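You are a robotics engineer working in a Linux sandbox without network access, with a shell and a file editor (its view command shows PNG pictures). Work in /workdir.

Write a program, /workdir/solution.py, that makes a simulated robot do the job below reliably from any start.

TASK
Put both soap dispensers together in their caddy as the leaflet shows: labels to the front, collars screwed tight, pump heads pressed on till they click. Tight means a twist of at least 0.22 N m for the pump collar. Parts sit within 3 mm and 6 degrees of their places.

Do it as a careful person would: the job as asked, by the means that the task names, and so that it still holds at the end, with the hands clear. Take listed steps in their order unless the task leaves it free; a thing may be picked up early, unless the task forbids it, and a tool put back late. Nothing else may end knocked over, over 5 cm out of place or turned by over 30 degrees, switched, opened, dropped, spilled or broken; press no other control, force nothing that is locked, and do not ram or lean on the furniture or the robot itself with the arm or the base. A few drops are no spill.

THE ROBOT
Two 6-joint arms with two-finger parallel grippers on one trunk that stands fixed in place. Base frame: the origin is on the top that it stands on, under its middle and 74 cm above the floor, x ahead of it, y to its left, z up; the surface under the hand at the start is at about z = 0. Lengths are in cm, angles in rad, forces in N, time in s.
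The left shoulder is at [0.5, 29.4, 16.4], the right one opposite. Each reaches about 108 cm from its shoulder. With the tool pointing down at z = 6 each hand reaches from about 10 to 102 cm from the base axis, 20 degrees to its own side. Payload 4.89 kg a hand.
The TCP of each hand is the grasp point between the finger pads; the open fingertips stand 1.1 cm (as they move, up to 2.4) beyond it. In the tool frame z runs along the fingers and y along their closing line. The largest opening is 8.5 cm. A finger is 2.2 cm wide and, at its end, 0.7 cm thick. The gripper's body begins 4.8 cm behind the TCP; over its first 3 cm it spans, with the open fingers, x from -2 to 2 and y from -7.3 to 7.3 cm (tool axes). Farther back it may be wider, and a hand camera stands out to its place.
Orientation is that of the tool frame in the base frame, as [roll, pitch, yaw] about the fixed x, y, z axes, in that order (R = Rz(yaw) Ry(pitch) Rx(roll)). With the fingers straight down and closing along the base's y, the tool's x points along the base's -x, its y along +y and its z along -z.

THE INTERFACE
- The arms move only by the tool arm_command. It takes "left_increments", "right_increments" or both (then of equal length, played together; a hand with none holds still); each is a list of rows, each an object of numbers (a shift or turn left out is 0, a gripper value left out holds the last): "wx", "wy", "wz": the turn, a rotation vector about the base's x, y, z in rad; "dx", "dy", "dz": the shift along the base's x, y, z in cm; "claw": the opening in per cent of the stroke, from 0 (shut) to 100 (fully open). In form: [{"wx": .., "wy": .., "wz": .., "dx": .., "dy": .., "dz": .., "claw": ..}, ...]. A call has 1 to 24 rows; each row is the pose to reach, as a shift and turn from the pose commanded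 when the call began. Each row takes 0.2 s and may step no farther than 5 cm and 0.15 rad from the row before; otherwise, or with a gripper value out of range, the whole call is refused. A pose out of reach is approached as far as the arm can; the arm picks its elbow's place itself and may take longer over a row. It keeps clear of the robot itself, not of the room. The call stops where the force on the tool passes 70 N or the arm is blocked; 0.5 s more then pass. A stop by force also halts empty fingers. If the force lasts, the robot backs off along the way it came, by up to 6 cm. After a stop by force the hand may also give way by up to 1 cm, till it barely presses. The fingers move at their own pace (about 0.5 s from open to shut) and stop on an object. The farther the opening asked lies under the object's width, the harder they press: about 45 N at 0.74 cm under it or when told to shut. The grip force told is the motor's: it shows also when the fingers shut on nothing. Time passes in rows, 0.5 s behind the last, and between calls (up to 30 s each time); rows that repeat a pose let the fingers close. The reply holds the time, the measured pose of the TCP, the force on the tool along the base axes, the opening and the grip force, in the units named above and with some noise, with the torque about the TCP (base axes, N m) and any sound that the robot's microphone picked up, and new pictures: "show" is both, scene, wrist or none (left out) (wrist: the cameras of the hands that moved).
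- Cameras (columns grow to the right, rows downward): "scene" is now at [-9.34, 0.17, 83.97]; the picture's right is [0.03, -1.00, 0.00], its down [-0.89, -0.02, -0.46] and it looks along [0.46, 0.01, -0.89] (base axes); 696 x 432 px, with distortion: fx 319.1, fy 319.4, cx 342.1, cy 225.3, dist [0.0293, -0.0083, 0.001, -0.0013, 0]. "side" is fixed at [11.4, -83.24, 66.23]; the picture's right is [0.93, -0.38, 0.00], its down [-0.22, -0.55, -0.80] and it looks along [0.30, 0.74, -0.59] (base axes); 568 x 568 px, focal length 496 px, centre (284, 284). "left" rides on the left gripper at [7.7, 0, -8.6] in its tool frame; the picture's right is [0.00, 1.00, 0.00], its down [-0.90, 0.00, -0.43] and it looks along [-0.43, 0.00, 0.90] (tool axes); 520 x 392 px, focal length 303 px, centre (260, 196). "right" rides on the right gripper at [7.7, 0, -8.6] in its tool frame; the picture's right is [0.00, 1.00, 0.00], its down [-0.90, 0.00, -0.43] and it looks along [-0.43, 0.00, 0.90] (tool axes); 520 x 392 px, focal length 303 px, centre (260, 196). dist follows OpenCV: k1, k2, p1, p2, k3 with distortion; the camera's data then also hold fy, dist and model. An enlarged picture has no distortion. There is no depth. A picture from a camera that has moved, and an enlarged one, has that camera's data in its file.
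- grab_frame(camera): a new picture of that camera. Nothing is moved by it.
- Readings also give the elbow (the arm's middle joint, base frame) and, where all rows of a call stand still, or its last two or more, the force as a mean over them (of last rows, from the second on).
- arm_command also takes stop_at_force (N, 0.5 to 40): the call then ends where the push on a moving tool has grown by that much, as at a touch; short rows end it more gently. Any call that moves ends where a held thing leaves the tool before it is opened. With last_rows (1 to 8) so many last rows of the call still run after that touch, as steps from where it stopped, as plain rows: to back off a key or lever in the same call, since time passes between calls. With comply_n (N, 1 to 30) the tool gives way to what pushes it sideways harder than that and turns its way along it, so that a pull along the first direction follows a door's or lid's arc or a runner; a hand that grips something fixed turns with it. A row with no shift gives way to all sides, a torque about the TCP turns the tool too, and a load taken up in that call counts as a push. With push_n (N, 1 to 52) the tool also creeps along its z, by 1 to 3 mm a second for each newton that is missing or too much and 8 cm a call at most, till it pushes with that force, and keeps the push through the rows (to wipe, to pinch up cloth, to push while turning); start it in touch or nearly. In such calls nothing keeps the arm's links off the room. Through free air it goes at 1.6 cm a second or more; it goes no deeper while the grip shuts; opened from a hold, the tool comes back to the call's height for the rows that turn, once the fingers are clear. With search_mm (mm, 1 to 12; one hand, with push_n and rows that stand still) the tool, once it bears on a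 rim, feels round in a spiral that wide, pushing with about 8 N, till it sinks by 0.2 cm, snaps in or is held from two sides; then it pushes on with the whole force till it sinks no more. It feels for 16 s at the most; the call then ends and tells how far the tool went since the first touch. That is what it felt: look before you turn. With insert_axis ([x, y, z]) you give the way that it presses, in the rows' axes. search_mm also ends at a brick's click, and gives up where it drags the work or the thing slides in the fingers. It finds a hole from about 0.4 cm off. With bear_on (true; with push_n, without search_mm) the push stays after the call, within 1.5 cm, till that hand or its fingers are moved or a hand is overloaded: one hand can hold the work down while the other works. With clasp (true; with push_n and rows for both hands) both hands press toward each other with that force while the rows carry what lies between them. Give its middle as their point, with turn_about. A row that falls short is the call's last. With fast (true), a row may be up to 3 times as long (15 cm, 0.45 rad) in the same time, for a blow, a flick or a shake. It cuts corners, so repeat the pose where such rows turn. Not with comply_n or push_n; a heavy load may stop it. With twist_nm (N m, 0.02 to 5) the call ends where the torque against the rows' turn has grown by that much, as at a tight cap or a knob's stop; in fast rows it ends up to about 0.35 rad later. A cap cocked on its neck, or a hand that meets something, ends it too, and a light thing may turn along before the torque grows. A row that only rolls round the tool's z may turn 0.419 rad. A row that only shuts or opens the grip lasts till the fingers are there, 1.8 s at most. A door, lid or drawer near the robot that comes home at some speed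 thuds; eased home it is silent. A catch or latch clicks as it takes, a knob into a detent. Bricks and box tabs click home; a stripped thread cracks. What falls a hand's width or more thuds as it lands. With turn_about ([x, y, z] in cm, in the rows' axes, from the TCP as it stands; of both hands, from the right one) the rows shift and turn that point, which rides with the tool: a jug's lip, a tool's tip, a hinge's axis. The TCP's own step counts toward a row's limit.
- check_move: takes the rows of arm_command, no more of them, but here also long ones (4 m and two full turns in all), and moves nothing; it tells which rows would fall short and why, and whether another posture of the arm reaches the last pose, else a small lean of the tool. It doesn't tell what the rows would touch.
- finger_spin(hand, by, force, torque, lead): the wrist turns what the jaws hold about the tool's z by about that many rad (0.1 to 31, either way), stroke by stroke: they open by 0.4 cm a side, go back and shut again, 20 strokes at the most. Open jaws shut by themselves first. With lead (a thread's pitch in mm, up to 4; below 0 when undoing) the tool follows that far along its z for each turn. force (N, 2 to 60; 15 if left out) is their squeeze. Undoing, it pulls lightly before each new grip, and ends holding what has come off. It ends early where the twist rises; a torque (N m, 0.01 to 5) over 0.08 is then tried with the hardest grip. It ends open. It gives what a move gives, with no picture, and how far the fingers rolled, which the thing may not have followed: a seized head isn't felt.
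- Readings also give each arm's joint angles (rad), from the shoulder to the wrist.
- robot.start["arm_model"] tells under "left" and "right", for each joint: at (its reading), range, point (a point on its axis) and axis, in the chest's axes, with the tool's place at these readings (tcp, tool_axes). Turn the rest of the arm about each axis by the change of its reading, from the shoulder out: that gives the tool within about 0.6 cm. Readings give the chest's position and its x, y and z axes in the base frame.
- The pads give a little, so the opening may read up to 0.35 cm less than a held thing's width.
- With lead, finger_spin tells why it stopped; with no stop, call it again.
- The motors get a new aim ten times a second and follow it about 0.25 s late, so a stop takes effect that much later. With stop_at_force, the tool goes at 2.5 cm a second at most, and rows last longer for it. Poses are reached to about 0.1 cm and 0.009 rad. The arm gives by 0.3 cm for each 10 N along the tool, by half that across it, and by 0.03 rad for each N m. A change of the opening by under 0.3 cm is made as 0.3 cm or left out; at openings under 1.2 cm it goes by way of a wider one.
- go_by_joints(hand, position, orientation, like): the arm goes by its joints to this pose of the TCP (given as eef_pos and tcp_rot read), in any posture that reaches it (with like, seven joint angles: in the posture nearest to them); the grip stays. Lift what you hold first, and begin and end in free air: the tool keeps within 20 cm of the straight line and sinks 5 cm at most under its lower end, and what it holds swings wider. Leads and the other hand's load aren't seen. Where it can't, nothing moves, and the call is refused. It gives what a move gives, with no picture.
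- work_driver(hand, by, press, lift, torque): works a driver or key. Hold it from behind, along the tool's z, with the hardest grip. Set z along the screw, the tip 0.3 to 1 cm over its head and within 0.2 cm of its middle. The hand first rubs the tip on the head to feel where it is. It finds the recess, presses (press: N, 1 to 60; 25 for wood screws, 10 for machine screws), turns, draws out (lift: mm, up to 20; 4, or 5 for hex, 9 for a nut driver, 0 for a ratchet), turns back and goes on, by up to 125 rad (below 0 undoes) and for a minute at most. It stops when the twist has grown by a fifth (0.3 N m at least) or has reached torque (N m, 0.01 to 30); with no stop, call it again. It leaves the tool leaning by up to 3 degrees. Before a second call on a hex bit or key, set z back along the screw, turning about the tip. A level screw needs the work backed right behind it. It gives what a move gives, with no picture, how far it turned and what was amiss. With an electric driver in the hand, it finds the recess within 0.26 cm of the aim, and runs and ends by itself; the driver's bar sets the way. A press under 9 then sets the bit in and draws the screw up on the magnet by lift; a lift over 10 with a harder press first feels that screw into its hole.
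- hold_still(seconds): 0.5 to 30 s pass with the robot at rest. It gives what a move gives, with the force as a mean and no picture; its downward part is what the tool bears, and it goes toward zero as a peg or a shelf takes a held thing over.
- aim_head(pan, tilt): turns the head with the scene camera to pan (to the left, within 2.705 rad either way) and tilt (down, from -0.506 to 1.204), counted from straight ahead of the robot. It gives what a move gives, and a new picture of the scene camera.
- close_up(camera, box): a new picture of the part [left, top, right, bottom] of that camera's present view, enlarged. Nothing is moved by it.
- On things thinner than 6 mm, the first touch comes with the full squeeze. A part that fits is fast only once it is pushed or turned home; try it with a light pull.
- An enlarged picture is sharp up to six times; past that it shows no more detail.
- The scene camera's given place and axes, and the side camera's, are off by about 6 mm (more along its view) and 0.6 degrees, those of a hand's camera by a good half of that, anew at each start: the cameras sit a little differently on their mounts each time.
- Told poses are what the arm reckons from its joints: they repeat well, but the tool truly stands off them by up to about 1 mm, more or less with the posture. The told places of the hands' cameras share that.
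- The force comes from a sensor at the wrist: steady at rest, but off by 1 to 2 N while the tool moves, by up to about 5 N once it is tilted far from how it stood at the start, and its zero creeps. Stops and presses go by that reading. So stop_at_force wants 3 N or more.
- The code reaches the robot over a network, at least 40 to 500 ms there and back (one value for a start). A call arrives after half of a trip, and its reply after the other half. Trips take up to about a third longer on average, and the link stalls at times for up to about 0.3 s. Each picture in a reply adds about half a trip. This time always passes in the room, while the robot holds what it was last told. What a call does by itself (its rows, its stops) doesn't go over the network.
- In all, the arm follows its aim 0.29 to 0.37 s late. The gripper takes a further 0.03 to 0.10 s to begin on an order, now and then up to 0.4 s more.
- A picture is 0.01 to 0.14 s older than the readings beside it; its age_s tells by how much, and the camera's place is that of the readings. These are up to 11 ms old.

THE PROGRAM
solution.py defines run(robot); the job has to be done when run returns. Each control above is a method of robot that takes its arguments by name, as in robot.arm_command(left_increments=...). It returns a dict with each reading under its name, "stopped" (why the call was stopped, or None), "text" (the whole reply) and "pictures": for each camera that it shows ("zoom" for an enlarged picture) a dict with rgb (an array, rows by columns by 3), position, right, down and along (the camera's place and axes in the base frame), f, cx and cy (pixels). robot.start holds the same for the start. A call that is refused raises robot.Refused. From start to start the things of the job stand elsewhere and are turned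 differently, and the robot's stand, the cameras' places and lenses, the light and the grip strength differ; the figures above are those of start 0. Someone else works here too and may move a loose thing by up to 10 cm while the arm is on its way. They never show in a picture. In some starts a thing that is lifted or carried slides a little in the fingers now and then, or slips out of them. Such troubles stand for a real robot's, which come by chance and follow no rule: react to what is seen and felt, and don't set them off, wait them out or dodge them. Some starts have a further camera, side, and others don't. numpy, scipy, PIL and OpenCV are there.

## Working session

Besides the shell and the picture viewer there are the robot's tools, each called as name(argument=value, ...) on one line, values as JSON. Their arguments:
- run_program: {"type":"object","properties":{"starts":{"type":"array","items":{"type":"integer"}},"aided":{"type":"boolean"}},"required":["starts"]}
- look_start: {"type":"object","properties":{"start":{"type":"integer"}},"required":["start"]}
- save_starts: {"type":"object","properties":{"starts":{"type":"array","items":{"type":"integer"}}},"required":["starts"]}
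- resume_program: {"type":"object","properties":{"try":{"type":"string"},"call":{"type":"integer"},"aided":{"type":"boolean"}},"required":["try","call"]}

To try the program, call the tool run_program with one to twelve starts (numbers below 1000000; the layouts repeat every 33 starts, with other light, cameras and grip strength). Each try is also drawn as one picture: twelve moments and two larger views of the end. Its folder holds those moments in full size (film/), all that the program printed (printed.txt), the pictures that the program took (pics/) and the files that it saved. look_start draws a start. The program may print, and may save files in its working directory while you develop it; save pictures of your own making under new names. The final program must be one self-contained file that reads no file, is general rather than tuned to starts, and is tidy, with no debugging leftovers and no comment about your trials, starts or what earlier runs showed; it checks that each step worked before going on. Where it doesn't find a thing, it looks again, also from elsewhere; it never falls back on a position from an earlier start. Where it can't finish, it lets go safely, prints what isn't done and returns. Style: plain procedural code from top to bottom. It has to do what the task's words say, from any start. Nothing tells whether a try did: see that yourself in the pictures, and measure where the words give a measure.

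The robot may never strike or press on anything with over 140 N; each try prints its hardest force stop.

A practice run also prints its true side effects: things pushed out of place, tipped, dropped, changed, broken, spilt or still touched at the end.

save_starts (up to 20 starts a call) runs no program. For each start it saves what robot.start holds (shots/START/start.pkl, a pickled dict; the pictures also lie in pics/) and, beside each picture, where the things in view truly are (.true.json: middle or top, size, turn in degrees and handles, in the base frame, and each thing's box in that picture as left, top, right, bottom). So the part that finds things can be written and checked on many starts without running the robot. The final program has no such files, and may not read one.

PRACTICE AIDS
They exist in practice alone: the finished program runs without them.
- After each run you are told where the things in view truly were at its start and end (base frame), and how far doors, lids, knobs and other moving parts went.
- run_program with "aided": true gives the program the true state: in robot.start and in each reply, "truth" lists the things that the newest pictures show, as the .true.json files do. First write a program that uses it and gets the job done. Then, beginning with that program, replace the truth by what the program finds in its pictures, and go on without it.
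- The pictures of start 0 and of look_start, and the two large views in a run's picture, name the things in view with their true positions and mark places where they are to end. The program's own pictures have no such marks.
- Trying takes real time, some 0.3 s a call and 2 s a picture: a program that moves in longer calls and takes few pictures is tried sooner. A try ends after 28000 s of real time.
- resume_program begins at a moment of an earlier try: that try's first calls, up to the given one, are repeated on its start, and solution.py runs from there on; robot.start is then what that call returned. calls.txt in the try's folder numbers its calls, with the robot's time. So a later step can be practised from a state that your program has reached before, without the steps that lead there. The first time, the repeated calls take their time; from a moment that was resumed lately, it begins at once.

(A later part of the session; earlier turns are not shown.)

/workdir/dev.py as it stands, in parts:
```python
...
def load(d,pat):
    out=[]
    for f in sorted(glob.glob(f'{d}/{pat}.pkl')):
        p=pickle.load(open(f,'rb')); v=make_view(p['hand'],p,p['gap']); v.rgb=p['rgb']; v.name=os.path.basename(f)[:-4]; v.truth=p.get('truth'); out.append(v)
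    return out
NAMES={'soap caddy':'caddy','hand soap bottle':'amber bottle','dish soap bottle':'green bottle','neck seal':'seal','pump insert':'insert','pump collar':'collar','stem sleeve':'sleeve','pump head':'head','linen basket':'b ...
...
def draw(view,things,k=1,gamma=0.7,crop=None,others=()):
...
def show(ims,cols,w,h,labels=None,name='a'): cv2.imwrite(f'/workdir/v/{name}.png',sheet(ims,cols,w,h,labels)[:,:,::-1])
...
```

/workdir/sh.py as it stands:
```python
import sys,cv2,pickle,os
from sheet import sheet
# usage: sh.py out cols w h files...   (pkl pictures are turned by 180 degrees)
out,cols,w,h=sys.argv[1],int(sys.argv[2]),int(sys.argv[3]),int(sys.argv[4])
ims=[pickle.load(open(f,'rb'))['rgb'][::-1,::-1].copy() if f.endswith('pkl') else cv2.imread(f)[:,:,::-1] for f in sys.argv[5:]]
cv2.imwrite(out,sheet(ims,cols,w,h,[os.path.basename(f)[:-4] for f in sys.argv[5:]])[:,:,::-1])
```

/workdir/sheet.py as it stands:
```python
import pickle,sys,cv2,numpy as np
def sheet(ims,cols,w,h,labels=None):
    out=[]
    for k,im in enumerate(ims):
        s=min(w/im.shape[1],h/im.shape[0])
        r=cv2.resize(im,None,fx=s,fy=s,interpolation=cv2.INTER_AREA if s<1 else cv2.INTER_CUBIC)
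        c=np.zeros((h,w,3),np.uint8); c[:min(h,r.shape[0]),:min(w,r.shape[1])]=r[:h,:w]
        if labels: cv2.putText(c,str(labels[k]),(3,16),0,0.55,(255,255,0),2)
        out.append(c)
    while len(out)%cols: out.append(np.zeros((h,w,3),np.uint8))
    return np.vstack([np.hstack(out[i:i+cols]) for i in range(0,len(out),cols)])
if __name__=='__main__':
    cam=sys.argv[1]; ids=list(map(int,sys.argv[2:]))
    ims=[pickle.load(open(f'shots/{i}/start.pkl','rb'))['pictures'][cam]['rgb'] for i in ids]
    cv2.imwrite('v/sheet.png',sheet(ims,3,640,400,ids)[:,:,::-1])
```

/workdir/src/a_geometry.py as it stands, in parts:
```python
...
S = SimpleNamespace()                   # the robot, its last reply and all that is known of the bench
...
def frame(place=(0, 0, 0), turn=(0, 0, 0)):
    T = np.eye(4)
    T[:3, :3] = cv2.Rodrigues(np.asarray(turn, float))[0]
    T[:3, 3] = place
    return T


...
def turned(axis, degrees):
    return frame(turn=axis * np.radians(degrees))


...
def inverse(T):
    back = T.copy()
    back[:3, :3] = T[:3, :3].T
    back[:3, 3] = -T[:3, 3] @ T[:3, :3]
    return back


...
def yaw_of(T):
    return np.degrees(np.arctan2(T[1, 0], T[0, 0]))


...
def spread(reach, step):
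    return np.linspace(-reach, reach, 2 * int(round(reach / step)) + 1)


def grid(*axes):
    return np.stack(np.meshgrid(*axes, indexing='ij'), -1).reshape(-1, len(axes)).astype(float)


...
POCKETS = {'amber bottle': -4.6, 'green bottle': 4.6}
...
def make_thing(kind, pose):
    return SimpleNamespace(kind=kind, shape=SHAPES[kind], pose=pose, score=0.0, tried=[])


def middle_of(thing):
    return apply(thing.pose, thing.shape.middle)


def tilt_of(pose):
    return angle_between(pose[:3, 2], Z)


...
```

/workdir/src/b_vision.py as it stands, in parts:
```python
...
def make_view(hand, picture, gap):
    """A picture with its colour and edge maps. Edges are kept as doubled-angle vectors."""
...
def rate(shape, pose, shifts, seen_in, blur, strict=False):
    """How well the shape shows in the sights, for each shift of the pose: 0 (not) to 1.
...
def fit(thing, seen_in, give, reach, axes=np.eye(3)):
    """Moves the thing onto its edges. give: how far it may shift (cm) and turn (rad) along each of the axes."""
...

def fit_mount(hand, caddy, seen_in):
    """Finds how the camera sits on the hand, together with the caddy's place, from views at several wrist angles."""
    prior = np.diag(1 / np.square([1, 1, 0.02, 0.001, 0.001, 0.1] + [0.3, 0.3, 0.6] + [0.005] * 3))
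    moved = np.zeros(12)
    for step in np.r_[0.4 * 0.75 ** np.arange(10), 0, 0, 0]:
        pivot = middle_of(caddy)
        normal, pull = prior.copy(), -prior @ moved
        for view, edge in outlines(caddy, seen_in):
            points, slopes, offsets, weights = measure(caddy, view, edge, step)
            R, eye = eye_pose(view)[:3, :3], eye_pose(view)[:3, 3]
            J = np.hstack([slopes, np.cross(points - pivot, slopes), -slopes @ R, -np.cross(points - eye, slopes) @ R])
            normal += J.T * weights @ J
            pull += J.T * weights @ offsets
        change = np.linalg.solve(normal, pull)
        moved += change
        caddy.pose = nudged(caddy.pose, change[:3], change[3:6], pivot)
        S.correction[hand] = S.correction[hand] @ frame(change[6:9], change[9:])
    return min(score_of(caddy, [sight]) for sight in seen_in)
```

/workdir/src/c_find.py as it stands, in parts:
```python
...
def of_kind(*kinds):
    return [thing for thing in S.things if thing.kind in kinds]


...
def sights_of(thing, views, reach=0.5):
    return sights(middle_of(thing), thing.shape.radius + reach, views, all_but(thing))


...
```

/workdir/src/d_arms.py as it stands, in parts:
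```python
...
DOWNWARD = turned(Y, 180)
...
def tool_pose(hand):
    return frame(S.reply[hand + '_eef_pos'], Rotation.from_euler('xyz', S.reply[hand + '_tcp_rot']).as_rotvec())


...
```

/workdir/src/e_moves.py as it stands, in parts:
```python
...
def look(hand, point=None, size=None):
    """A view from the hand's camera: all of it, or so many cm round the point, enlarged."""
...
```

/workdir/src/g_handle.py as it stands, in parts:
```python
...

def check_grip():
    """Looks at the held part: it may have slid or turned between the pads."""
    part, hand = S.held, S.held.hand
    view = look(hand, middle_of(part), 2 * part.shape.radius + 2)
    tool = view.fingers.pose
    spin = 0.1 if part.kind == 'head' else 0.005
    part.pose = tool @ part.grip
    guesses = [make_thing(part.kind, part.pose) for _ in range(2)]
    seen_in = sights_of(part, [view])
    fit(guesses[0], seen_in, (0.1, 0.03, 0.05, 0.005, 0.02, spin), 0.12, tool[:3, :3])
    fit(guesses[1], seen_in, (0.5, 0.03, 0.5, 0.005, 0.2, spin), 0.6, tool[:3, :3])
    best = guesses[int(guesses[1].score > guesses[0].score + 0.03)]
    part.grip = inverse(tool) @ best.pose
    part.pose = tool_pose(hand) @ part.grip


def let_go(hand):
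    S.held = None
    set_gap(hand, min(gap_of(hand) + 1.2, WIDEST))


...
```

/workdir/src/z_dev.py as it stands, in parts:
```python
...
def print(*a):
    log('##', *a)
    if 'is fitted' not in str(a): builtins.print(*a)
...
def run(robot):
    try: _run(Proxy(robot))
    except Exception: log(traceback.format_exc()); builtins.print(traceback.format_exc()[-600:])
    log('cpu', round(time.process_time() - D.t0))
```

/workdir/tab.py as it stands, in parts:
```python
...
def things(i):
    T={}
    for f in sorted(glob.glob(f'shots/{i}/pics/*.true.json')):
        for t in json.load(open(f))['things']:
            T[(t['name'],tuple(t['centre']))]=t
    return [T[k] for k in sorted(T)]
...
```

```bash
cd /workdir; sed -n '/===== install bottle amber/,$p' runs/016_start7/log.txt | cut -c1-230 | head -135
```

```text
===== install bottle amber bottle call 36 cpu 25
37 95s R park<travel<reach_one<inspect n18  p[ 41.9  -47.96  41.95] tilt1 yaw0 gap8.51 g0 F[ 0.3 -0.2 -0.1]  
38 98s L travel<reach_one<inspect<pick_up n11  p[26.17 30.12 22.52] tilt46 yaw-17 gap8.51 g0 F[ 0.4  0.  -1.3]  
39 L close_up look<inspect<pick_up<install
40 104s L travel<reach_one<inspect<pick_up n17  p[32.17 19.42 25.44] tilt35 yaw101 gap8.51 g0 F[-0.7  0.8 -0.7]  
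41 L close_up look<inspect<pick_up<install
    recognise amber bottle 0.48 at[22.73 16.13  0.  ] tilt0.0 yaw35 err[-0.07  0.03 -0.05] truetilt0 dyaw-0
    label True [ 2.19 -2.49  0.    0.  ] amber bottle 0.48 at[22.73 16.13  0.  ] tilt0.0 yaw35 err[-0.07  0.03 -0.05] truetilt0 dyaw-0
    plan 16 left cost-0.6 gap7.4 directTrue p[22.73 16.13  7.52] z[-0. -0. -1.] y[ 0.82  0.57 -0.  ]
42 110s L travel<pick_up<install n20  p[23.37 16.35 20.63] tilt3 yaw-42 gap7.45 g0 F[-1.   0.2 -0.5]  
43 111s L travel<pick_up<install n3  p[22.73 16.17 16.5 ] tilt0 yaw-55 gap7.45 g0 F[-1.7  0.3  0.1]  
44 L close_up look<pick_up<install
    recognise amber bottle 0.51 at[22.71 16.13  0.  ] tilt0.0 yaw36 err[-0.09  0.03 -0.05] truetilt0 dyaw1
    label True [ 2.37 -4.51  0.    0.  ] amber bottle 0.51 at[22.71 16.13  0.  ] tilt0.0 yaw36 err[-0.09  0.03 -0.05] truetilt0 dyaw1
    plan 16 left cost-1.5 gap7.4 directTrue p[22.71 16.13  7.52] z[ 0. -0. -1.] y[0.81 0.58 0.  ]
45 114s L pick_up<install n1  p[22.71 16.17 16.51] tilt0 yaw-54 gap7.45 g0 F[-0.3  0.   1. ]  
46 119s L feel<pick_up<install n20 {'stop_at_force': 8} p[22.71 16.14  7.54] tilt0 yaw-54 gap7.45 g0 F[-0.7  1.   0.7]  
47 120s L set_gap<take_hold<pick_up<install n1  p[22.7  16.15  7.57] tilt0 yaw-55 gap5.40 g25 F[-2.2  0.6  1.4]  
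48 122s L glide<rise<pick_up<install n3  p[22.65 16.11 12.52] tilt0 yaw-55 gap5.40 g25 F[-0.8 -0.2 -1.6]  
49 127s L travel<reach_one<put_on<install n20  p[32.44 15.18 26.86] tilt0 yaw57 gap5.40 g26 F[-1.2  0.7 -1.5]  
50 129s L travel<reach_one<put_on<install n9  p[36.82 15.43 18.24] tilt0 yaw106 gap5.40 g25 F[-1.   0.5 -0.5]  
51 L close_up look<check_grip<put_on<install
    grip [0.06 0.06 7.55] axis [ 0.01 -0.   -1.  ] amber bottle 0.51 at[36.82 15.36 10.69] tilt0.3 yaw-164 err[ 0.01 -0.17  0.04] truetilt0 dyaw0
52 L close_up look<sight_guide<put_on<install
    guide caddy 0.49 at[36.22 10.52 -0.  ] tilt0.0 yaw-164 err[-0.08  0.02 -0.  ] truetilt0 dyaw0
53 132s L glide<put_on<install n2  p[34.99 15.08 13.87] tilt0 yaw106 gap5.40 g26 F[-0.4  0.7 -0.8]  
54 133s L glide<put_on<install n1  p[34.93 15.05 11.86] tilt1 yaw106 gap5.40 g25 F[-0.2  0.2 -0.3]  
55 138s L feel<put_on<install n20 {'stop_at_force': 5} p[34.99 14.95  9.03] tilt0 yaw106 gap5.40 g25 F[-0.9 -2.1 -0.3]  
56 141s L feel<put_on<install n6 {'stop_at_force': 5} p[35.03 15.03  8.44] tilt1 yaw106 gap5.40 g26 F[-0.8 -2.  -0.2] STOP stopped in row 6 (left hand): the force on the tool changed by as much as was asked; the commanded pose now
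57 142s L set_gap<let_go<install n1  p[34.91 15.08  8.44] tilt0 yaw106 gap6.65 g0 F[-0.4  0.3  0. ]  
58 144s L glide<rise<install n3  p[34.93 15.11 14.39] tilt0 yaw106 gap6.65 g0 F[-0.6 -0.2 -0.4]  
59 148s L travel<reach_one<is_home<install n16  p[27.24 12.71 22.1 ] tilt0 yaw16 gap8.51 g0 F[-1.1  0.3  0.2]  
60 L close_up look<is_home<install
    label True [4.37 0.   0.   0.  ] amber bottle 0.54 at[35.2  15.06  0.71] tilt0.9 yaw-165 err[ 0.02  0.04 -0.14] truetilt0 dyaw-1
    home True [ 0.26  0.12 -0.09] amber bottle 0.54 at[35.2  15.06  0.71] tilt0.9 yaw-165 err[ 0.02  0.04 -0.14] truetilt0 dyaw-1
## 148 s: the bottle of the amber bottle is fitted
===== install bottle green bottle call 60 cpu 28
61 152s L travel<reach_one<inspect<pick_up n12  p[43.01 34.73 24.61] tilt15 yaw90 gap8.51 g0 F[-1.2  0.3  0. ]  
62 L close_up look<inspect<pick_up<install
63 158s L travel<reach_one<inspect<pick_up n20  p[49.3  44.01 26.06] tilt22 yaw-46 gap8.51 g0 F[-2.1  1.2  0.3]  
64 160s L travel<reach_one<inspect<pick_up n8  p[51.09 47.72 26.22] tilt25 yaw-95 gap8.51 g0 F[-1.7  0.6 -0.4]  
65 L close_up look<inspect<pick_up<install
    recognise green bottle 0.48 at[42.8  46.12  0.  ] tilt0.0 yaw47 err[-0.1   0.02 -0.05] truetilt0 dyaw0
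    label True [ 1.56  0.   -2.04 -1.92] green bottle 0.48 at[42.8  46.12  0.  ] tilt0.0 yaw47 err[-0.1   0.02 -0.05] truetilt0 dyaw0
    plan 8 left cost-0.6 gap7.4 directTrue p[42.8  46.12  7.52] z[-0.  0. -1.] y[-0.73  0.68  0.  ]
66 167s L travel<pick_up<install n20  p[42.8  46.04 20.42] tilt0 yaw47 gap7.45 g0 F[-0.6  0.   0.2]  
67 168s L travel<pick_up<install n1  p[42.79 46.2  16.55] tilt0 yaw47 gap7.45 g0 F[-0.7  0.6 -0.2]  
68 L close_up look<pick_up<install
    recognise green bottle 0.50 at[42.79 46.11 -0.  ] tilt0.0 yaw47 err[-0.11  0.01 -0.05] truetilt0 dyaw-0
    label True [ 1.71  0.   -3.78 -1.97] green bottle 0.50 at[42.79 46.11 -0.  ] tilt0.0 yaw47 err[-0.11  0.01 -0.05] truetilt0 dyaw-0
    plan 8 left cost-1.2 gap7.4 directTrue p[42.79 46.11  7.51] z[-0.  0. -1.] y[-0.73  0.69  0.  ]
69 170s L pick_up<install n1  p[42.8  46.06 16.58] tilt0 yaw47 gap7.45 g0 F[-0.3  0.3 -0.1]  
70 175s L feel<pick_up<install n20 {'stop_at_force': 8} p[42.79 46.1   7.44] tilt0 yaw47 gap7.45 g0 F[-1.1  0.7  0.3]  
71 177s L set_gap<take_hold<pick_up<install n1  p[42.78 46.09  7.45] tilt0 yaw47 gap5.40 g25 F[-1.3 -0.4  0.8]  
72 178s L glide<rise<pick_up<install n2  p[42.72 46.08 12.45] tilt0 yaw47 gap5.40 g25 F[-1.1  0.7 -1.5]  
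73 183s L travel<reach_one<put_on<install n20  p[46.13 24.8  27.  ] tilt0 yaw-66 gap5.40 g26 F[-0.4  0.6 -1.3]  
74 187s L travel<reach_one<put_on<install n16  p[38.07  4.23 18.07] tilt0 yaw-164 gap5.40 g25 F[-0.8  0.7 -1.7]  
75 L close_up look<check_grip<put_on<install
    grip [0.07 0.08 7.46] axis [-0.01 -0.01 -1.  ] green bottle 0.50 at[38.18  4.19 10.61] tilt0.7 yaw-164 err[ 0.21 -0.    1.36] truetilt1 dyaw0
76 L close_up look<sight_guide<put_on<install
    guide caddy 0.47 at[36.25 10.51 -0.01] tilt0.0 yaw-164 err[-0.06  0.01 -0.01] truetilt0 dyaw0
77 190s L glide<put_on<install n2  p[37.51  6.12 13.74] tilt1 yaw-164 gap5.40 g26 F[-1.   0.5 -1.7]  
78 191s L glide<put_on<install n1  p[37.56  6.1  11.76] tilt0 yaw-164 gap5.40 g25 F[ 0.3  1.  -1.1]  
79 196s L feel<put_on<install n20 {'stop_at_force': 5} p[37.53  6.13  9.68] tilt0 yaw-164 gap5.40 g25 F[ 1.8  0.1 -2. ] STOP stopped in row 18 (left hand): the force on the tool changed by as much as was asked; the commanded pose 
80 213s L put_on<install n2 {'push_n': 9, 'search_mm': 3, 'insert_axis': [0, 0, -1]} p[37.5   5.95  9.61] tilt1 yaw-165 gap5.40 g25 F[0.1 2.3 7. ]  the left tool went since the first touch: [-0.11, -0.19, -0.02]
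81 215s L glide<rise<put_on<install n2  p[37.37  6.   12.72] tilt1 yaw-165 gap5.40 g25 F[-0.5  0.7 -1.5]  
82 217s L travel<reach_one<put_on<install n7  p[38.05  4.19 18.09] tilt0 yaw-164 gap5.40 g25 F[-1.2 -0.2 -1. ]  
83 L close_up look<check_grip<put_on<install
    grip [0.17 0.07 7.48] axis [-0.05 -0.   -1.  ] green bottle 0.50 at[38.22  4.19 10.61] tilt3.0 yaw-164 err[-0.07 -0.09  1.35] truetilt1 dyaw0
84 L close_up look<sight_guide<put_on<install
    guide caddy 0.46 at[36.09 10.5  -0.01] tilt0.0 yaw-165 err[-0.11 -0.   -0.01] truetilt0 dyaw0
85 220s L glide<put_on<install n2  p[37.54  6.21 13.74] tilt3 yaw-164 gap5.40 g25 F[-0.6  0.6 -1.2]  
86 221s L glide<put_on<install n1  p[37.64  6.14 11.77] tilt3 yaw-165 gap5.40 g25 F[1.7 1.4 0. ]  
87 225s L feel<put_on<install n20 {'stop_at_force': 5} p[37.5   6.18  9.61] tilt3 yaw-165 gap5.40 g25 F[ 1.8  1.6 -2.7] STOP stopped in row 18 (left hand): the force on the tool changed by as much as was asked; the commanded pose 
88 243s L put_on<install n2 {'push_n': 9, 'search_mm': 3, 'insert_axis': [0, 0, -1]} p[37.06  6.17  9.54] tilt4 yaw-166 gap5.40 g26 F[ 3.5 -0.9  6.8]  the left tool went since the first touch: [-0.45, -0.01, -0.07]
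89 244s L glide<rise<put_on<install n2  p[36.89  6.22 12.77] tilt5 yaw-166 gap5.40 g26 F[-1.1  0.9 -1.2]  
90 247s L travel<reach_one<put_on<install n7  p[38.05  4.27 18.06] tilt3 yaw-164 gap5.40 g25 F[-1.2  0.6 -1.3]  
91 L close_up look<check_grip<put_on<install
    grip [0.19 0.06 7.48] axis [-0.07 -0.   -1.  ] green bottle 0.50 at[37.82  4.19 10.59] tilt0.5 yaw-165 err[-0.11 -0.04  1.24] truetilt1 dyaw-1
92 L close_up look<sight_guide<put_on<install
    guide caddy 0.13 at[36.09 10.5  -0.01] tilt0.0 yaw-165 err[ 0.39 -0.1  -0.01] truetilt0 dyaw1
## 247 s: the caddy is not where it was
93 253s L travel<overview<survey<install n20  p[45.22 21.53 31.54] tilt31 yaw-43 gap5.40 g25 F[-1.6  1.1 -2.1]  
94 256s L travel<overview<survey<install n8  p[45.79 28.65 35.22] tilt43 yaw15 gap5.40 g25 F[-1.5  1.1 -1.9]  
95 L grab_frame look<overview<survey<install
96 259s L travel<overview<survey<install n6  p[30.72 20.57 35.04] tilt32 yaw8 gap5.40 g25 F[-0.7  1.5 -2.2]  
97 L grab_frame look<overview<survey<install
98 261s L travel<overview<survey<install n5  p[38.59  6.38 35.05] tilt24 yaw-1 gap5.40 g25 F[-1.4  1.7 -2. ]  
99 L grab_frame look<overview<survey<install
100 265s L travel<overview<survey<install n12  p[43.06 48.47 35.12] tilt22 yaw-0 gap5.40 g25 F[-1.6  0.8 -2.1]  
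101 L grab_frame look<overview<survey<install
102 268s L park<travel<overview<survey n5  p[42.01 48.03 41.95] tilt0 yaw0 gap5.40 g25 F[-1.3  0.5 -2.3]  
103 271s R travel<overview<survey<install n12  p[32.95 -9.94 35.23] tilt22 yaw-2 gap8.51 g0 F[ 0.5 -1.1 -0.3]  
104 R grab_frame look<overview<survey<install
105 274s R travel<overview<survey<install n6  p[ 42.37 -24.98  34.99] tilt26 yaw-1 gap8.51 g0 F[-0.1 -0.9 -0.5]  
106 R grab_frame look<overview<survey<install
107 277s R travel<overview<survey<install n6  p[ 43.04 -41.93  35.24] tilt22 yaw-1 gap8.51 g0 F[ 0.2 -0.7 -0.5]  
108 R grab_frame look<overview<survey<install
     caddy 0.43 at[35.7  10.57 -0.01] tilt0.0 yaw-166 err[-0.   -0.02 -0.01] truetilt0 dyaw-0
     pump board 0.54 at[ 36.03 -14.99   0.  ] tilt0.0 yaw-180 err[0.03 0.01 0.  ] truetilt0 dyaw0
     bottle board 0.44 at[35.29 32.57 -0.  ] tilt0.0 yaw178
     basket 0.28 at[ 36.98 -45.12  -0.  ] tilt0.0 yaw-180 err[-0.02  0.38 -0.05] truetilt0 dyaw0
     green bottle 0.50 at[41.83 48.06 34.51] tilt3.7 yaw0 err[0.19 0.06 1.25] truetilt5 dyaw0
     amber bottle 0.54 at[34.85 15.15  0.79] tilt0.0 yaw-166 err[ 0.15  0.05 -0.06] truetilt0 dyaw1
     leaflet 0.11 at[58.17 10.56  0.  ] tilt0.0 yaw-179
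     insert 0.43 at[ 43.46 -19.49   1.4 ] tilt0.0 yaw179 err[-0.04  0.01 -0.  ] truetilt0 dyaw-1
     insert 0.33 at[ 43.49 -10.53   1.4 ] tilt0.0 yaw-179 err[-0.01 -0.03 -0.  ] truetilt0 dyaw1
     head 0.38 at[ 33.73 -11.86   1.  ] tilt0.0 yaw9 err[ 0.05 -0.05 -0.  ] truetilt0 dyaw1
     head 0.37 at[ 36.04 -19.53   1.  ] tilt0.0 yaw180 err[ 0.11 -0.03 -0.  ] truetilt0 dyaw-0
     collar 0.37 at[58.57 33.79  1.72] tilt88.6 yaw146 err[29.94 41.56 -0.26] truetilt0 dyaw-34
     collar 0.19 at[51.17 36.66  1.53] tilt30.2 yaw-150 err[22.73 43.42  0.39] truetilt0 dyaw30
     seal 0.16 at[48.26 49.57  1.56] tilt134.9 yaw90 err[ 8.43 12.99 -0.13] truetilt0 dyaw-165
     seal 0.16 at[22.54  5.54  0.72] tilt45.5 yaw30 err[  2.57 -20.09   0.6 ] truetilt0 dyaw17
     sleeve 0.33 at[22.08 -7.11 -0.  ] tilt0.0 yaw0 err[-0.02 -0.01 -0.  ] truetilt0 dyaw-164
     sleeve 0.19 at[49.12 50.94  0.76] tilt93.3 yaw163 err[26.69 44.86  0.13] truetilt0 dyaw-23
    spare head 0.14 at[48.71 48.42 -0.  ] tilt0.0 yaw61 err[14.35 61.18 -1.  ] truetilt0 dyaw53
    spare collar 0.18 at[52.03 49.14  1.84] tilt90.3 yaw-66 err[23.04 56.31 -0.16] truetilt0 dyaw114
    spare collar 0.16 at[58.33 50.31  2.05] tilt104.1 yaw4 err[29.36 57.29 -0.2 ] truetilt0 dyaw-176
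    spare seal 0.16 at[35.66 46.88  0.59] tilt37.9 yaw-30 err[-4.03 10.45 -0.49] truetilt0 dyaw75
    spare seal 0.15 at[21.92 -7.05  0.  ] tilt0.0 yaw0 err[  1.72 -32.85   0.  ] truetilt0 dyaw-13
    spare sleeve 0.16 at[48.93 33.84 -0.37] tilt106.3 yaw92 err[25.99 27.37 -1.13] truetilt0 dyaw-94
    cpu 49 corr {'left': array([-0.06,  0.15, -0.55, -0.33,  0.08, -0.3 ]), 'right': array([-0.14,  0.11, -0.43,  0.17,  0.07,  0.33])}
109 298s R park<travel<reach_one<put_on n5  p[ 41.96 -47.99  41.99] tilt0 yaw0 gap8.51 g0 F[ 0.   0.  -0.1]  
110 303s L travel<reach_one<put_on<install n20  p[42.44 11.4  29.25] tilt3 yaw-139 gap5.40 g25 F[-0.9  0.5 -1.8]  
111 305s L travel<reach_one<put_on<install n6  p[37.52  4.34 18.13] tilt4 yaw-166 gap5.40 g25 F[-0.8  1.1 -1.2]  
112 L close_up look<check_grip<put_on<install
    grip [0.19 0.05 7.49] axis [-0.06 -0.   -1.  ] green bottle 0.50 at[37.26  4.21 10.65] tilt0.2 yaw-166 err[-0.05 -0.08  1.2 ] truetilt1 dyaw-0
113 L close_up look<sight_guide<put_on<install
    guide caddy 0.47 at[35.68 10.6  -0.01] tilt0.0 yaw-166 err[-0.02 -0.   -0.01] truetilt0 dyaw-0
114 308s L glide<put_on<install n2  p[37.13  6.21 13.73] tilt4 yaw-166 gap5.40 g25 F[-0.3  0.5 -1.7]  
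115 309s L glide<put_on<install n1  p[37.07  6.25 11.76] tilt4 yaw-166 gap5.40 g25 F[-0.6 -0.6 -1.7]  
116 314s L feel<put_on<install n20 {'stop_at_force': 5} p[37.07  6.22  9.55] tilt4 yaw-166 gap5.40 g25 F[ 0.1  0.8 -0.3] STOP stopped in row 19 (left hand): the force on the tool changed by as much as was asked; the commanded pose
117 331s L put_on<install n2 {'push_n': 9, 'search_mm': 3, 'insert_axis': [0, 0, -1]} p[36.85  6.    9.5 ] tilt3 yaw-167 gap5.40 g25 F[0.6 2.5 7.3]  the left tool went since the first touch: [-0.23, -0.23, -0.03]
118 333s L glide<rise<put_on<install n2  p[36.72  5.99 12.77] tilt3 yaw-167 gap5.40 g25 F[-0.9  0.3 -1.2]  
119 335s L travel<reach_one<put_on<install n7  p[37.52  4.31 18.06] tilt3 yaw-166 gap5.40 g25 F[-0.3  0.5 -1.7]  
```

View /workdir/runs/016_start7/film.png

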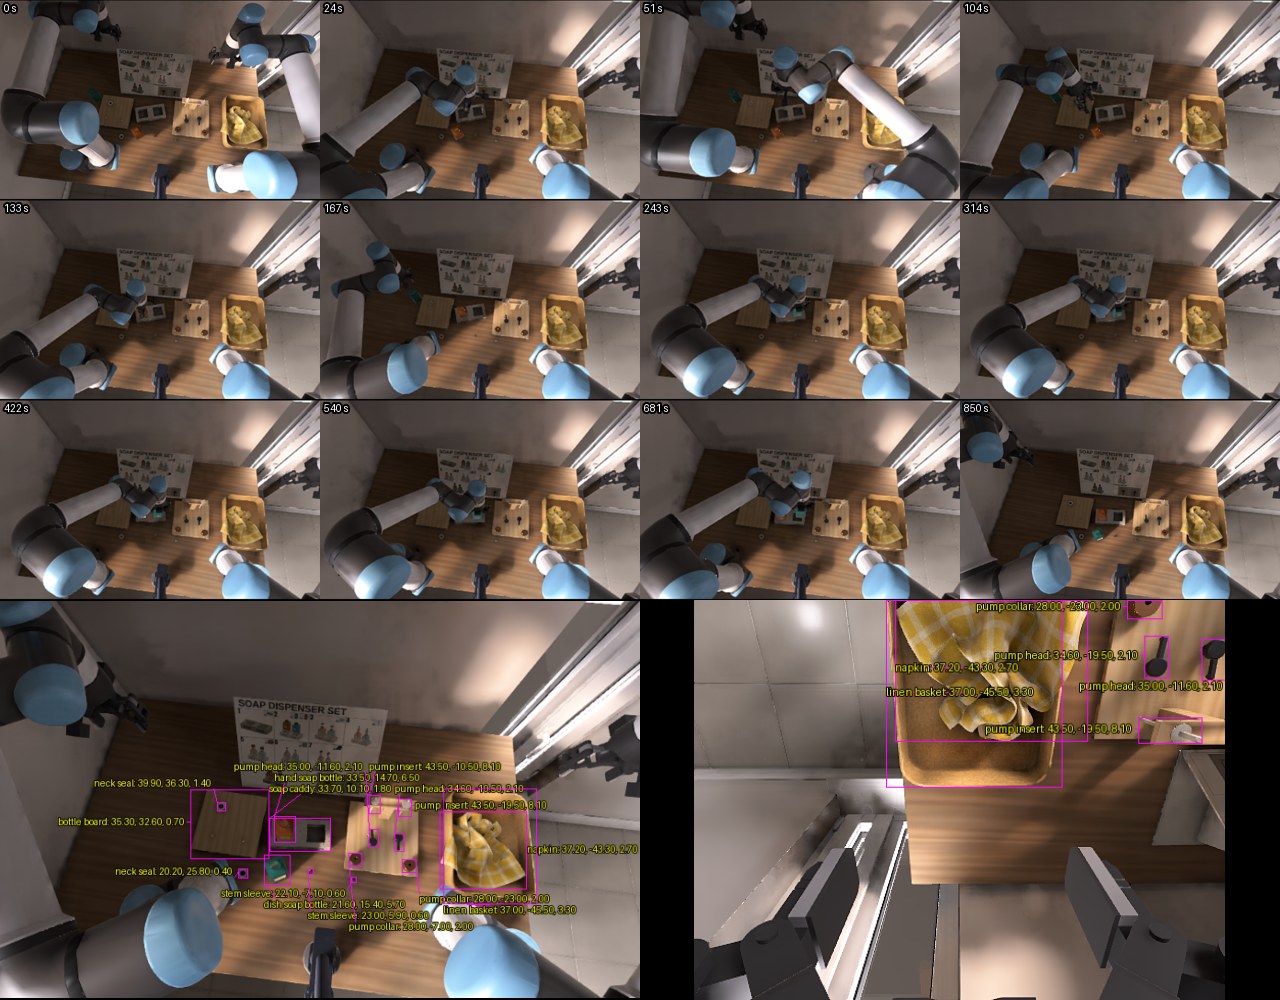

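```bash
cd /workdir && ls runs/016_start7/d | head -40 | tr '\n' ' '; python sh.py v/a.png 3 520 392 runs/016_start7/d/0051_grip* runs/016_start7/d/0052* runs/016_start7/d/0060* runs/016_start7/d/0075* runs/016_start7/d/0076* runs/016_start7/d/0092*
```

```text
0036_survey0.jpg 0036_survey1.jpg 0036_survey2.jpg 0036_survey3.jpg 0036_survey4.jpg 0036_survey5.jpg 0041_rec_amber.jpg 0044_rec_amber.jpg 0051_grip_amber.jpg 0052_guide_bottle.jpg 0060_home_bottle.jpg 0065_rec_green.jpg 0068_rec_green.jpg 0075_grip_green.jpg 0076_guide_bottle.jpg 0083_grip_green.jpg 0084_guide_bottle.jpg 0091_grip_green.jpg 0092_guide_bottle.jpg 0108_survey0.jpg 0108_survey1.jpg 0108_survey2.jpg 0108_survey3.jpg 0108_survey4.jpg 0108_survey5.jpg 0108_survey6.jpg 0112_grip_green.jpg 0113_guide_bottle.jpg 0120_grip_green.jpg 0121_guide_bottle.jpg 0128_grip_green.jpg 0129_guide_bottle.jpg 0136_grip_green.jpg 0137_guide_bottle.jpg 0144_grip_green.jpg 0145_guide_bottle.jpg 0152_grip_green.jpg 0153_guide_bottle.jpg 0160_grip_green.jpg 0161_guide_bottle.jpg 
```

View /workdir/v/a.png

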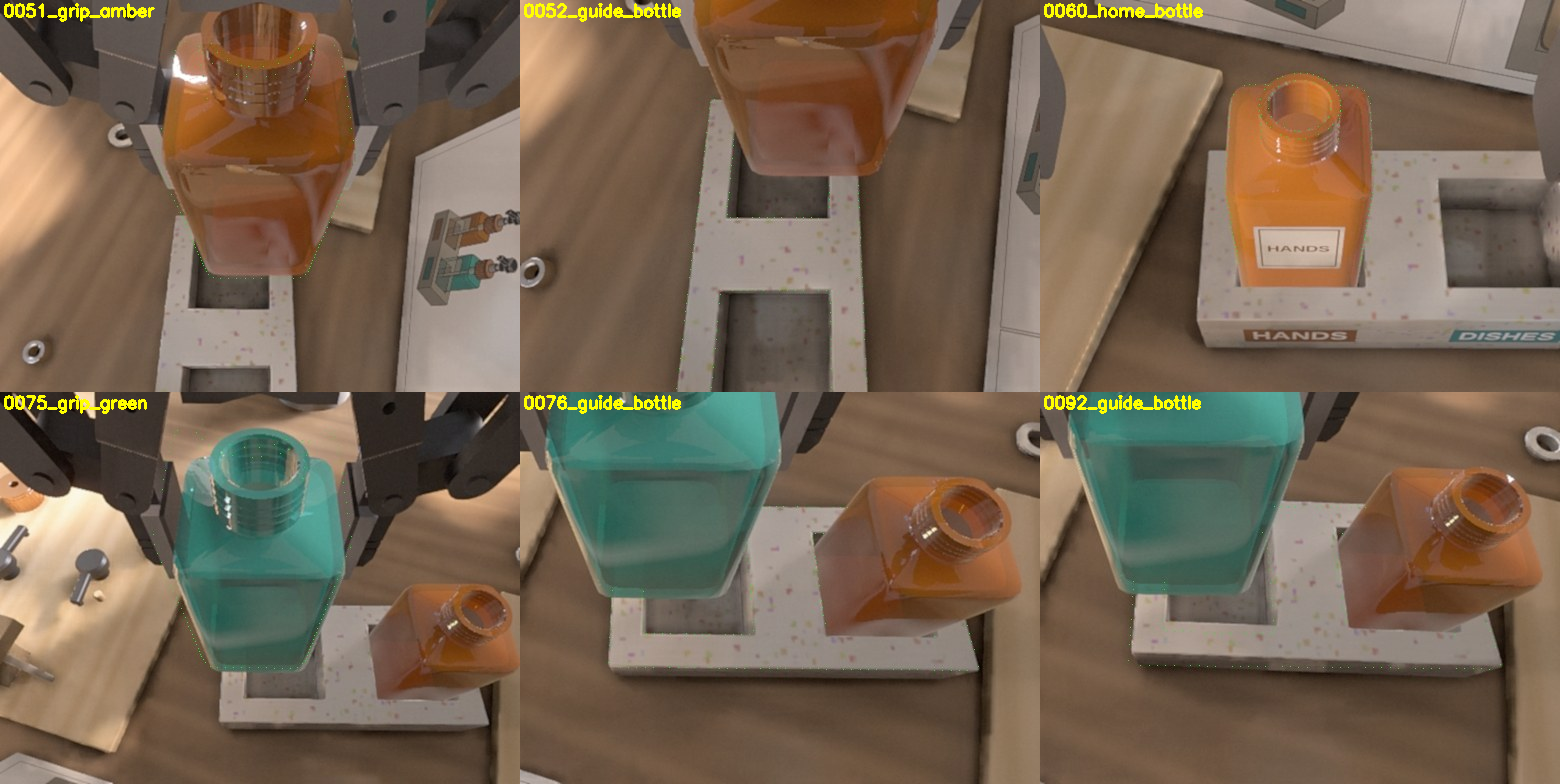

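```bash
cd /workdir && tail -22 runs/016_start7/log.txt | cut -c1-330; grep -n "STOP" runs/016_start7/log.txt | head -1 | cut -c100-600; ls -la --time-style=full-iso runs/016_start7/k | awk '{print $7,$9}' | cut -c1-8,19- | sed -n '4,200p' | awk 'NR%6==0' | tr '\n' ';'; cat runs/016_start7/calls.txt | awk 'NR%25==0' | tr '\n' ';'
```

```text
## 826 s: the green bottle does not go onto its seat
255 828s L travel<reach_one<put_on<install n7  p[34.85  3.68 18.14] tilt3 yaw-176 gap5.40 g25 F[-0.6  0.3 -0.7]  
256 L close_up look<check_grip<put_on<install
    grip [-0.39 -0.09  7.46] axis [ 0.    0.02 -1.  ] green bottle 0.50 at[34.06  3.6  10.71] tilt3.3 yaw-176 err[-0.11  0.01  2.05] truetilt1 dyaw0
257 L close_up look<sight_guide<put_on<install
    guide caddy 0.43 at[33.66 10.16 -0.04] tilt0.1 yaw-175 err[-0.03  0.07 -0.04] truetilt0 dyaw-0
258 831s L glide<put_on<install n2  p[34.39  5.68 13.66] tilt1 yaw-175 gap5.40 g25 F[-0.2  0.2 -1. ]  
259 832s L glide<put_on<install n1  p[34.37  5.57 12.68] tilt1 yaw-175 gap5.40 g27 F[-8.9  0.5 22.8]  
## 832 s: the left arm was held up
===== set_down call 259 cpu 58
260 L close_up look<check_grip<set_down
    grip [-0.6  -0.09  7.36] axis [ 0.02  0.02 -1.  ] green bottle 0.50 at[33.83  5.49  5.32] tilt0.9 yaw-175 err[-0.39 -0.01  1.97] truetilt5 dyaw-0
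261 837s L travel<reach_one<set_down n12  p[21.48 15.36 10.57] tilt1 yaw-150 gap5.40 g26 F[-0.4  0.5 -0.6]  
262 840s L feel<set_down n18 {'stop_at_force': 4} p[21.51 15.24  9.35] tilt1 yaw-150 gap5.40 g25 F[-0.1  0.6  0.9] STOP stopped in row 12 (left hand): the force on the tool changed by as much as was asked; the commanded pose now lies on the row's line, as far along as the tool got 
263 842s L set_gap<let_go<set_down n1  p[21.51 15.24  9.34] tilt1 yaw-150 gap6.65 g0 F[-0.3  0.2  0.5]  
264 843s L glide<set_down n3  p[21.56 15.29 15.38] tilt1 yaw-150 gap6.65 g0 F[-0.6  0.5  0.6]  
===== park left call 264 cpu 59
265 848s L park n20  p[42.2  42.08 39.  ] tilt1 yaw-21 gap8.51 g0 F[-0.6 -0.4  0.4]  
266 850s L park n4  p[41.98 48.03 41.97] tilt0 yaw-0 gap8.51 g0 F[-0.1  0.   0. ]  
===== park right call 266 cpu 59
## Not done: bottle of the green bottle, seal of the amber bottle, seal of the green bottle, insert of the amber bottle, insert of the green bottle, collar of the amber bottle, collar of the green bottle, sleeve of the amber bottle, sleeve of the green bottle, head of the amber bottle, head of the green bottle
cpu 59
g26 F[-0.8 -2.  -0.2] STOP stopped in row 6 (left hand): the force on the tool changed by as much as was asked; the commanded pose now lies on the row's line, as far along as the tool got 
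10:59:40 0013.pkl;11:00:24 0027.pkl;11:01:51 0041.pkl;11:03:23 0065.pkl;11:05:29 0091.pkl;11:06:12 0104.pkl;11:07:59 0121.pkl;11:10:13 0145.pkl;11:12:36 0169.pkl;11:15:15 0193.pkl;11:18:12 0217.pkl;11:21:41 0241.pkl;25 46.5 s grab_frame;50 129.4 s arm_command;75 187.7 s close_up;100 265.3 s arm_command;125 361.5 s arm_command;150 453.6 s arm_command;175 543.4 s arm_command;200 621.4 s close_up;225 710.8 s close_up;250 801.5 s arm_command;
```

```bash
cd /workdir && python - <<'E'
p='src/b_vision.py'; s=open(p).read()
a=s.index('def fit_mount(')
s=s[:a]+'''def refit(thing, seen_in, spans, give, axes=np.eye(3)):
    """Finds the thing again: where it is thought to be, unless it shows better up to so many cm off along each of the axes."""
    step = min(0.25, 0.12 * thing.shape.radius)
    shifts = grid(*[spread(span, step) for span in spans]) @ axes.T
    best = shifts[rate(thing.shape, thing.pose, shifts, seen_in, 0.5 * step).argmax()]
    rival = make_thing(thing.kind, frame(best) @ thing.pose)
    if fit(thing, seen_in, give, step, axes) + 0.02 < fit(rival, seen_in, np.multiply(give, (3, 3, 3, 2, 2, 2)), step, axes):
        thing.pose, thing.score = rival.pose, rival.score
    return thing.score


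'''+s[a:]
open(p,'w').write(s)
p='src/g_handle.py'; s=open(p).read()
a=s.index('def check_grip('); b=s.index('def let_go(')
s=s[:a]+'''def check_grip():
    """Looks at the held part: it may have slid or turned between the pads."""
    part, hand = S.held, S.held.hand
    view = look(hand, middle_of(part), 2 * part.shape.radius + 3)
    tool, slide = view.fingers.pose, 2.5 if part.kind in (*POCKETS, 'insert') else 1.2
    part.pose = tool @ part.grip
    refit(part, sights_of(part, [view]), (0.5 * slide, 0, slide), (0.15, 0.08, 0.08, 0.004, 0.03, 0.1 if part.kind == 'head' else 0.004), tool[:3, :3])
    part.grip = inverse(tool) @ part.pose
    part.pose = tool_pose(hand) @ part.grip


'''+s[b:]
open(p,'w').write(s)
E
cat >> dev.py <<'E'

def kload(f):
    """Restores the state saved with a picture of a dev run."""
    p=pickle.load(open(f,'rb')); p['rgb']=cv2.imdecode(p['jpg'],-1); S.mount,S.correction=p['mount'],p['correction']; S.things=[]; S.held=None; S.stacks={k:{} for k in POCKETS}; S.outdated=False
    for k,P,sc,fitted,held in p['things']:
        t=make_thing(k,P); t.score=sc; S.things.append(t)
        if held: S.held=t
    v=make_view(p['hand'],p,p['gap']); v.rgb=p['rgb']; v.truth=p['truth']; v.why=p['why']; v.name=os.path.basename(f)[:-4]
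    return v
def terr(t,v):
    c=[x for x in v.truth if NAMES.get(x['name'])==t.kind]
    if not c: return ''
    g=min(c,key=lambda x:np.linalg.norm(middle_of(t)-x['centre'])); return f"err{(middle_of(t)-g['centre']).round(2)} tt{g['tilt']}"
E
cat > /tmp/q4.py <<'E'
import sys; sys.path.insert(0,'/workdir')
from dev import *
ims=[]
for f in sorted(glob.glob('/workdir/runs/016_start7/k/*.pkl')):
    v=kload(f)
    if 'check_grip' in v.why:
        part=S.held; tool=v.fingers.pose; t0=time.time()
        part.pose=tool@frame((0,0,7.52))@DOWNWARD@turned(Z,round(yaw_of(inverse(tool@DOWNWARD)@part.pose)/90)*90)
        refit(part, sights_of(part, [v]), (1.25, 0, 2.5), (0.15, 0.08, 0.08, 0.004, 0.03,0.004), tool[:3, :3])
        g=inverse(tool)@part.pose
        print(v.name,'%.2f'%part.score,g[:3,3].round(2),g[:3,2].round(3),'tilt %.1f'%tilt_of(part.pose),terr(part,v),'%.2fs'%(time.time()-t0))
        ims.append(draw(v,[part]))
    if 'sight_guide' in v.why:
        c=of_kind('caddy')[0]; refit(c,sights_of(c,[v]),(1.5,1.5,0),(0.5,0.5,0.02,0.002,0.002,0.1)); print('      caddy %.2f'%c.score,terr(c,v))
show(ims[:3]+ims[-3:],3,520,392)
E
OPENBLAS_NUM_THREADS=1 python /tmp/q4.py
```

```text
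0051 0.46 [0.07 0.06 7.52] [ 0.007 -0.001 -1.   ] tilt 0.3 err[0.01 0.   0.08] tt0 0.09s
      caddy 0.50 err[-0.08  0.02 -0.  ] tt0
0075 0.47 [-0.11  0.04  8.89] [ 0.002  0.    -1.   ] tilt 0.0 err[-0.1   0.11 -0.07] tt1 0.08s
      caddy 0.47 err[-0.06  0.01 -0.01] tt0
0083 0.45 [-0.27  0.04  8.89] [ 0.009 -0.001 -1.   ] tilt 0.8 err[-0.34 -0.01 -0.08] tt1 0.07s
      caddy 0.46 err[-0.11 -0.   -0.01] tt0
0091 0.40 [0.05 0.02 8.7 ] [-0.004  0.001 -1.   ] tilt 3.1 err[-0.18  0.15  0.06] tt1 0.06s
      caddy 0.44 err[-0.02  0.01 -0.01] tt0
0112 0.40 [0.03 0.04 8.72] [-0.007 -0.001 -1.   ] tilt 3.3 err[-0.13  0.08  0.02] tt1 0.05s
      caddy 0.47 err[-0.02 -0.   -0.01] tt0
0120 0.46 [-0.    0.04  8.7 ] [-0.022  0.001 -1.   ] tilt 2.2 err[-0.27  0.09  0.03] tt0 0.05s
      caddy 0.49 err[-0.07  0.04 -0.02] tt0
0128 0.25 [ 0.01 -0.02  9.22] [ 0.005 -0.    -1.   ] tilt 5.7 err[-0.22  0.1  -0.51] tt0 0.05s
      caddy 0.47 err[-0.06  0.05 -0.02] tt0
0136 0.43 [0.07 0.03 8.65] [-0.038  0.001 -0.999] tilt 2.9 err[-0.28  0.05  0.05] tt1 0.05s
      caddy 0.46 err[-0.12  0.04 -0.02] tt0
0144 0.40 [0.17 0.02 8.57] [-0.017  0.003 -1.   ] tilt 4.8 err[-0.09  0.12  0.05] tt0 0.06s
      caddy 0.50 err[-0.02  0.05 -0.02] tt0
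0152 0.43 [0.39 0.02 9.08] [-0.038  0.004 -0.999] tilt 3.9 err[-0.15  0.06  0.16] tt1 0.06s
      caddy 0.46 err[-0.12  0.02 -0.03] tt0
0160 0.45 [ 0.24 -0.    9.27] [-0.061  0.004 -0.998] tilt 2.3 err[-0.41  0.04 -0.11] tt0 0.05s
      caddy 0.45 err[-0.07  0.11 -0.03] tt0
0168 0.42 [0.28 0.02 9.  ] [-0.024  0.004 -1.   ] tilt 3.3 err[-0.11  0.13  0.15] tt2 0.06s
      caddy 0.43 err[-0.09  0.04 -0.03] tt0
0176 0.43 [-0.04  0.02  9.21] [-0.025  0.003 -1.   ] tilt 3.0 err[-0.39  0.09 -0.06] tt1 0.06s
      caddy 0.45 err[-0.03  0.03 -0.04] tt0
0184 0.39 [-0.09 -0.01  9.23] [-0.023  0.005 -1.   ] tilt 2.5 err[-0.34  0.04 -0.05] tt0 0.05s
      caddy 0.44 err[-0.09  0.08 -0.03] tt0
0192 0.39 [-0.1  -0.01  9.21] [-0.021  0.005 -1.   ] tilt 2.7 err[-0.32  0.14 -0.09] tt1 0.06s
      caddy 0.44 err[-0.11  0.03 -0.02] tt0
0200 0.42 [0.02 0.03 9.12] [-0.018  0.002 -1.   ] tilt 1.4 err[-0.22  0.1   0.01] tt1 0.05s
      caddy 0.44 err[-0.08  0.06 -0.03] tt0
0208 0.45 [0.12 0.01 9.08] [-0.031  0.005 -1.   ] tilt 1.9 err[-0.23  0.03 -0.02] tt1 0.06s
      caddy 0.48 err[-0.04  0.02 -0.03] tt0
0216 0.40 [-0.04  0.03  9.17] [-0.034  0.004 -0.999] tilt 2.1 err[-0.38  0.01 -0.15] tt0 0.05s
      caddy 0.46 err[-0.04  0.02 -0.03] tt0
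0224 0.41 [ 0.02 -0.01  9.07] [-0.026  0.005 -1.   ] tilt 1.8 err[-0.22  0.07 -0.05] tt1 0.06s
      caddy 0.45 err[-0.11 -0.   -0.03] tt0
0232 0.41 [-0.03 -0.01  9.01] [-0.024  0.007 -1.   ] tilt 1.6 err[-0.23  0.1  -0.09] tt0 0.05s
      caddy 0.45 err[-0.04  0.02 -0.03] tt0
0240 0.41 [ 0.   -0.01  9.  ] [-0.031  0.007 -0.999] tilt 1.8 err[-0.35  0.1  -0.09] tt0 0.06s
      caddy 0.44 err[-0.05  0.06 -0.03] tt0
0248 0.34 [-0.35  0.05  9.08] [-0.02   0.002 -1.   ] tilt 3.3 err[-0.6   0.   -0.12] tt1 0.05s
      caddy 0.42 err[-0.11  0.02 -0.04] tt0
0256 0.46 [-0.07  0.03  9.6 ] [-0.015  0.002 -1.   ] tilt 2.4 err[-0.22  0.08 -0.06] tt1 0.06s
      caddy 0.43 err[-0.03  0.07 -0.04] tt0
0260 0.47 [ 0.23 -0.01  9.24] [-0.059  0.008 -0.998] tilt 3.7 err[-0.17  0.09  0.04] tt5 0.06s
```

```bash
cd /workdir && cat > /tmp/q5.py <<'E'
import sys; sys.path.insert(0,'/workdir')
from dev import *
ims=[]
for n in ('0051','0075','0176'):
    v=kload(f'/workdir/runs/016_start7/k/{n}.pkl'); part=S.held
    g=[x for x in v.truth if NAMES.get(x['name'])==part.kind][0]; print(g)
    part.pose=frame(np.array(g['centre'])-(0,0,5.65))@turned(Z,g['yaw']-90)
    ims.append(draw(v,[part],2)[:,200:840])
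show(ims,3,640,784)
E
OPENBLAS_NUM_THREADS=1 python /tmp/q5.py
```

```text
{'name': 'hand soap bottle', 'centre': [36.8, 15.5, 16.3], 'size': [5.4, 5.4, 11.3], 'yaw': -74.0, 'tilt': 0, 'foot_top_z': [10.7, 22.0]}
{'name': 'dish soap bottle', 'centre': [37.9, 4.2, 14.9], 'size': [5.4, 5.4, 11.3], 'yaw': -74.0, 'tilt': 1, 'foot_top_z': [9.2, 20.6]}
{'name': 'dish soap bottle', 'centre': [35.7, 4.0, 14.6], 'size': [5.4, 5.4, 11.3], 'yaw': -82.0, 'tilt': 1, 'foot_top_z': [8.9, 20.3]}
```

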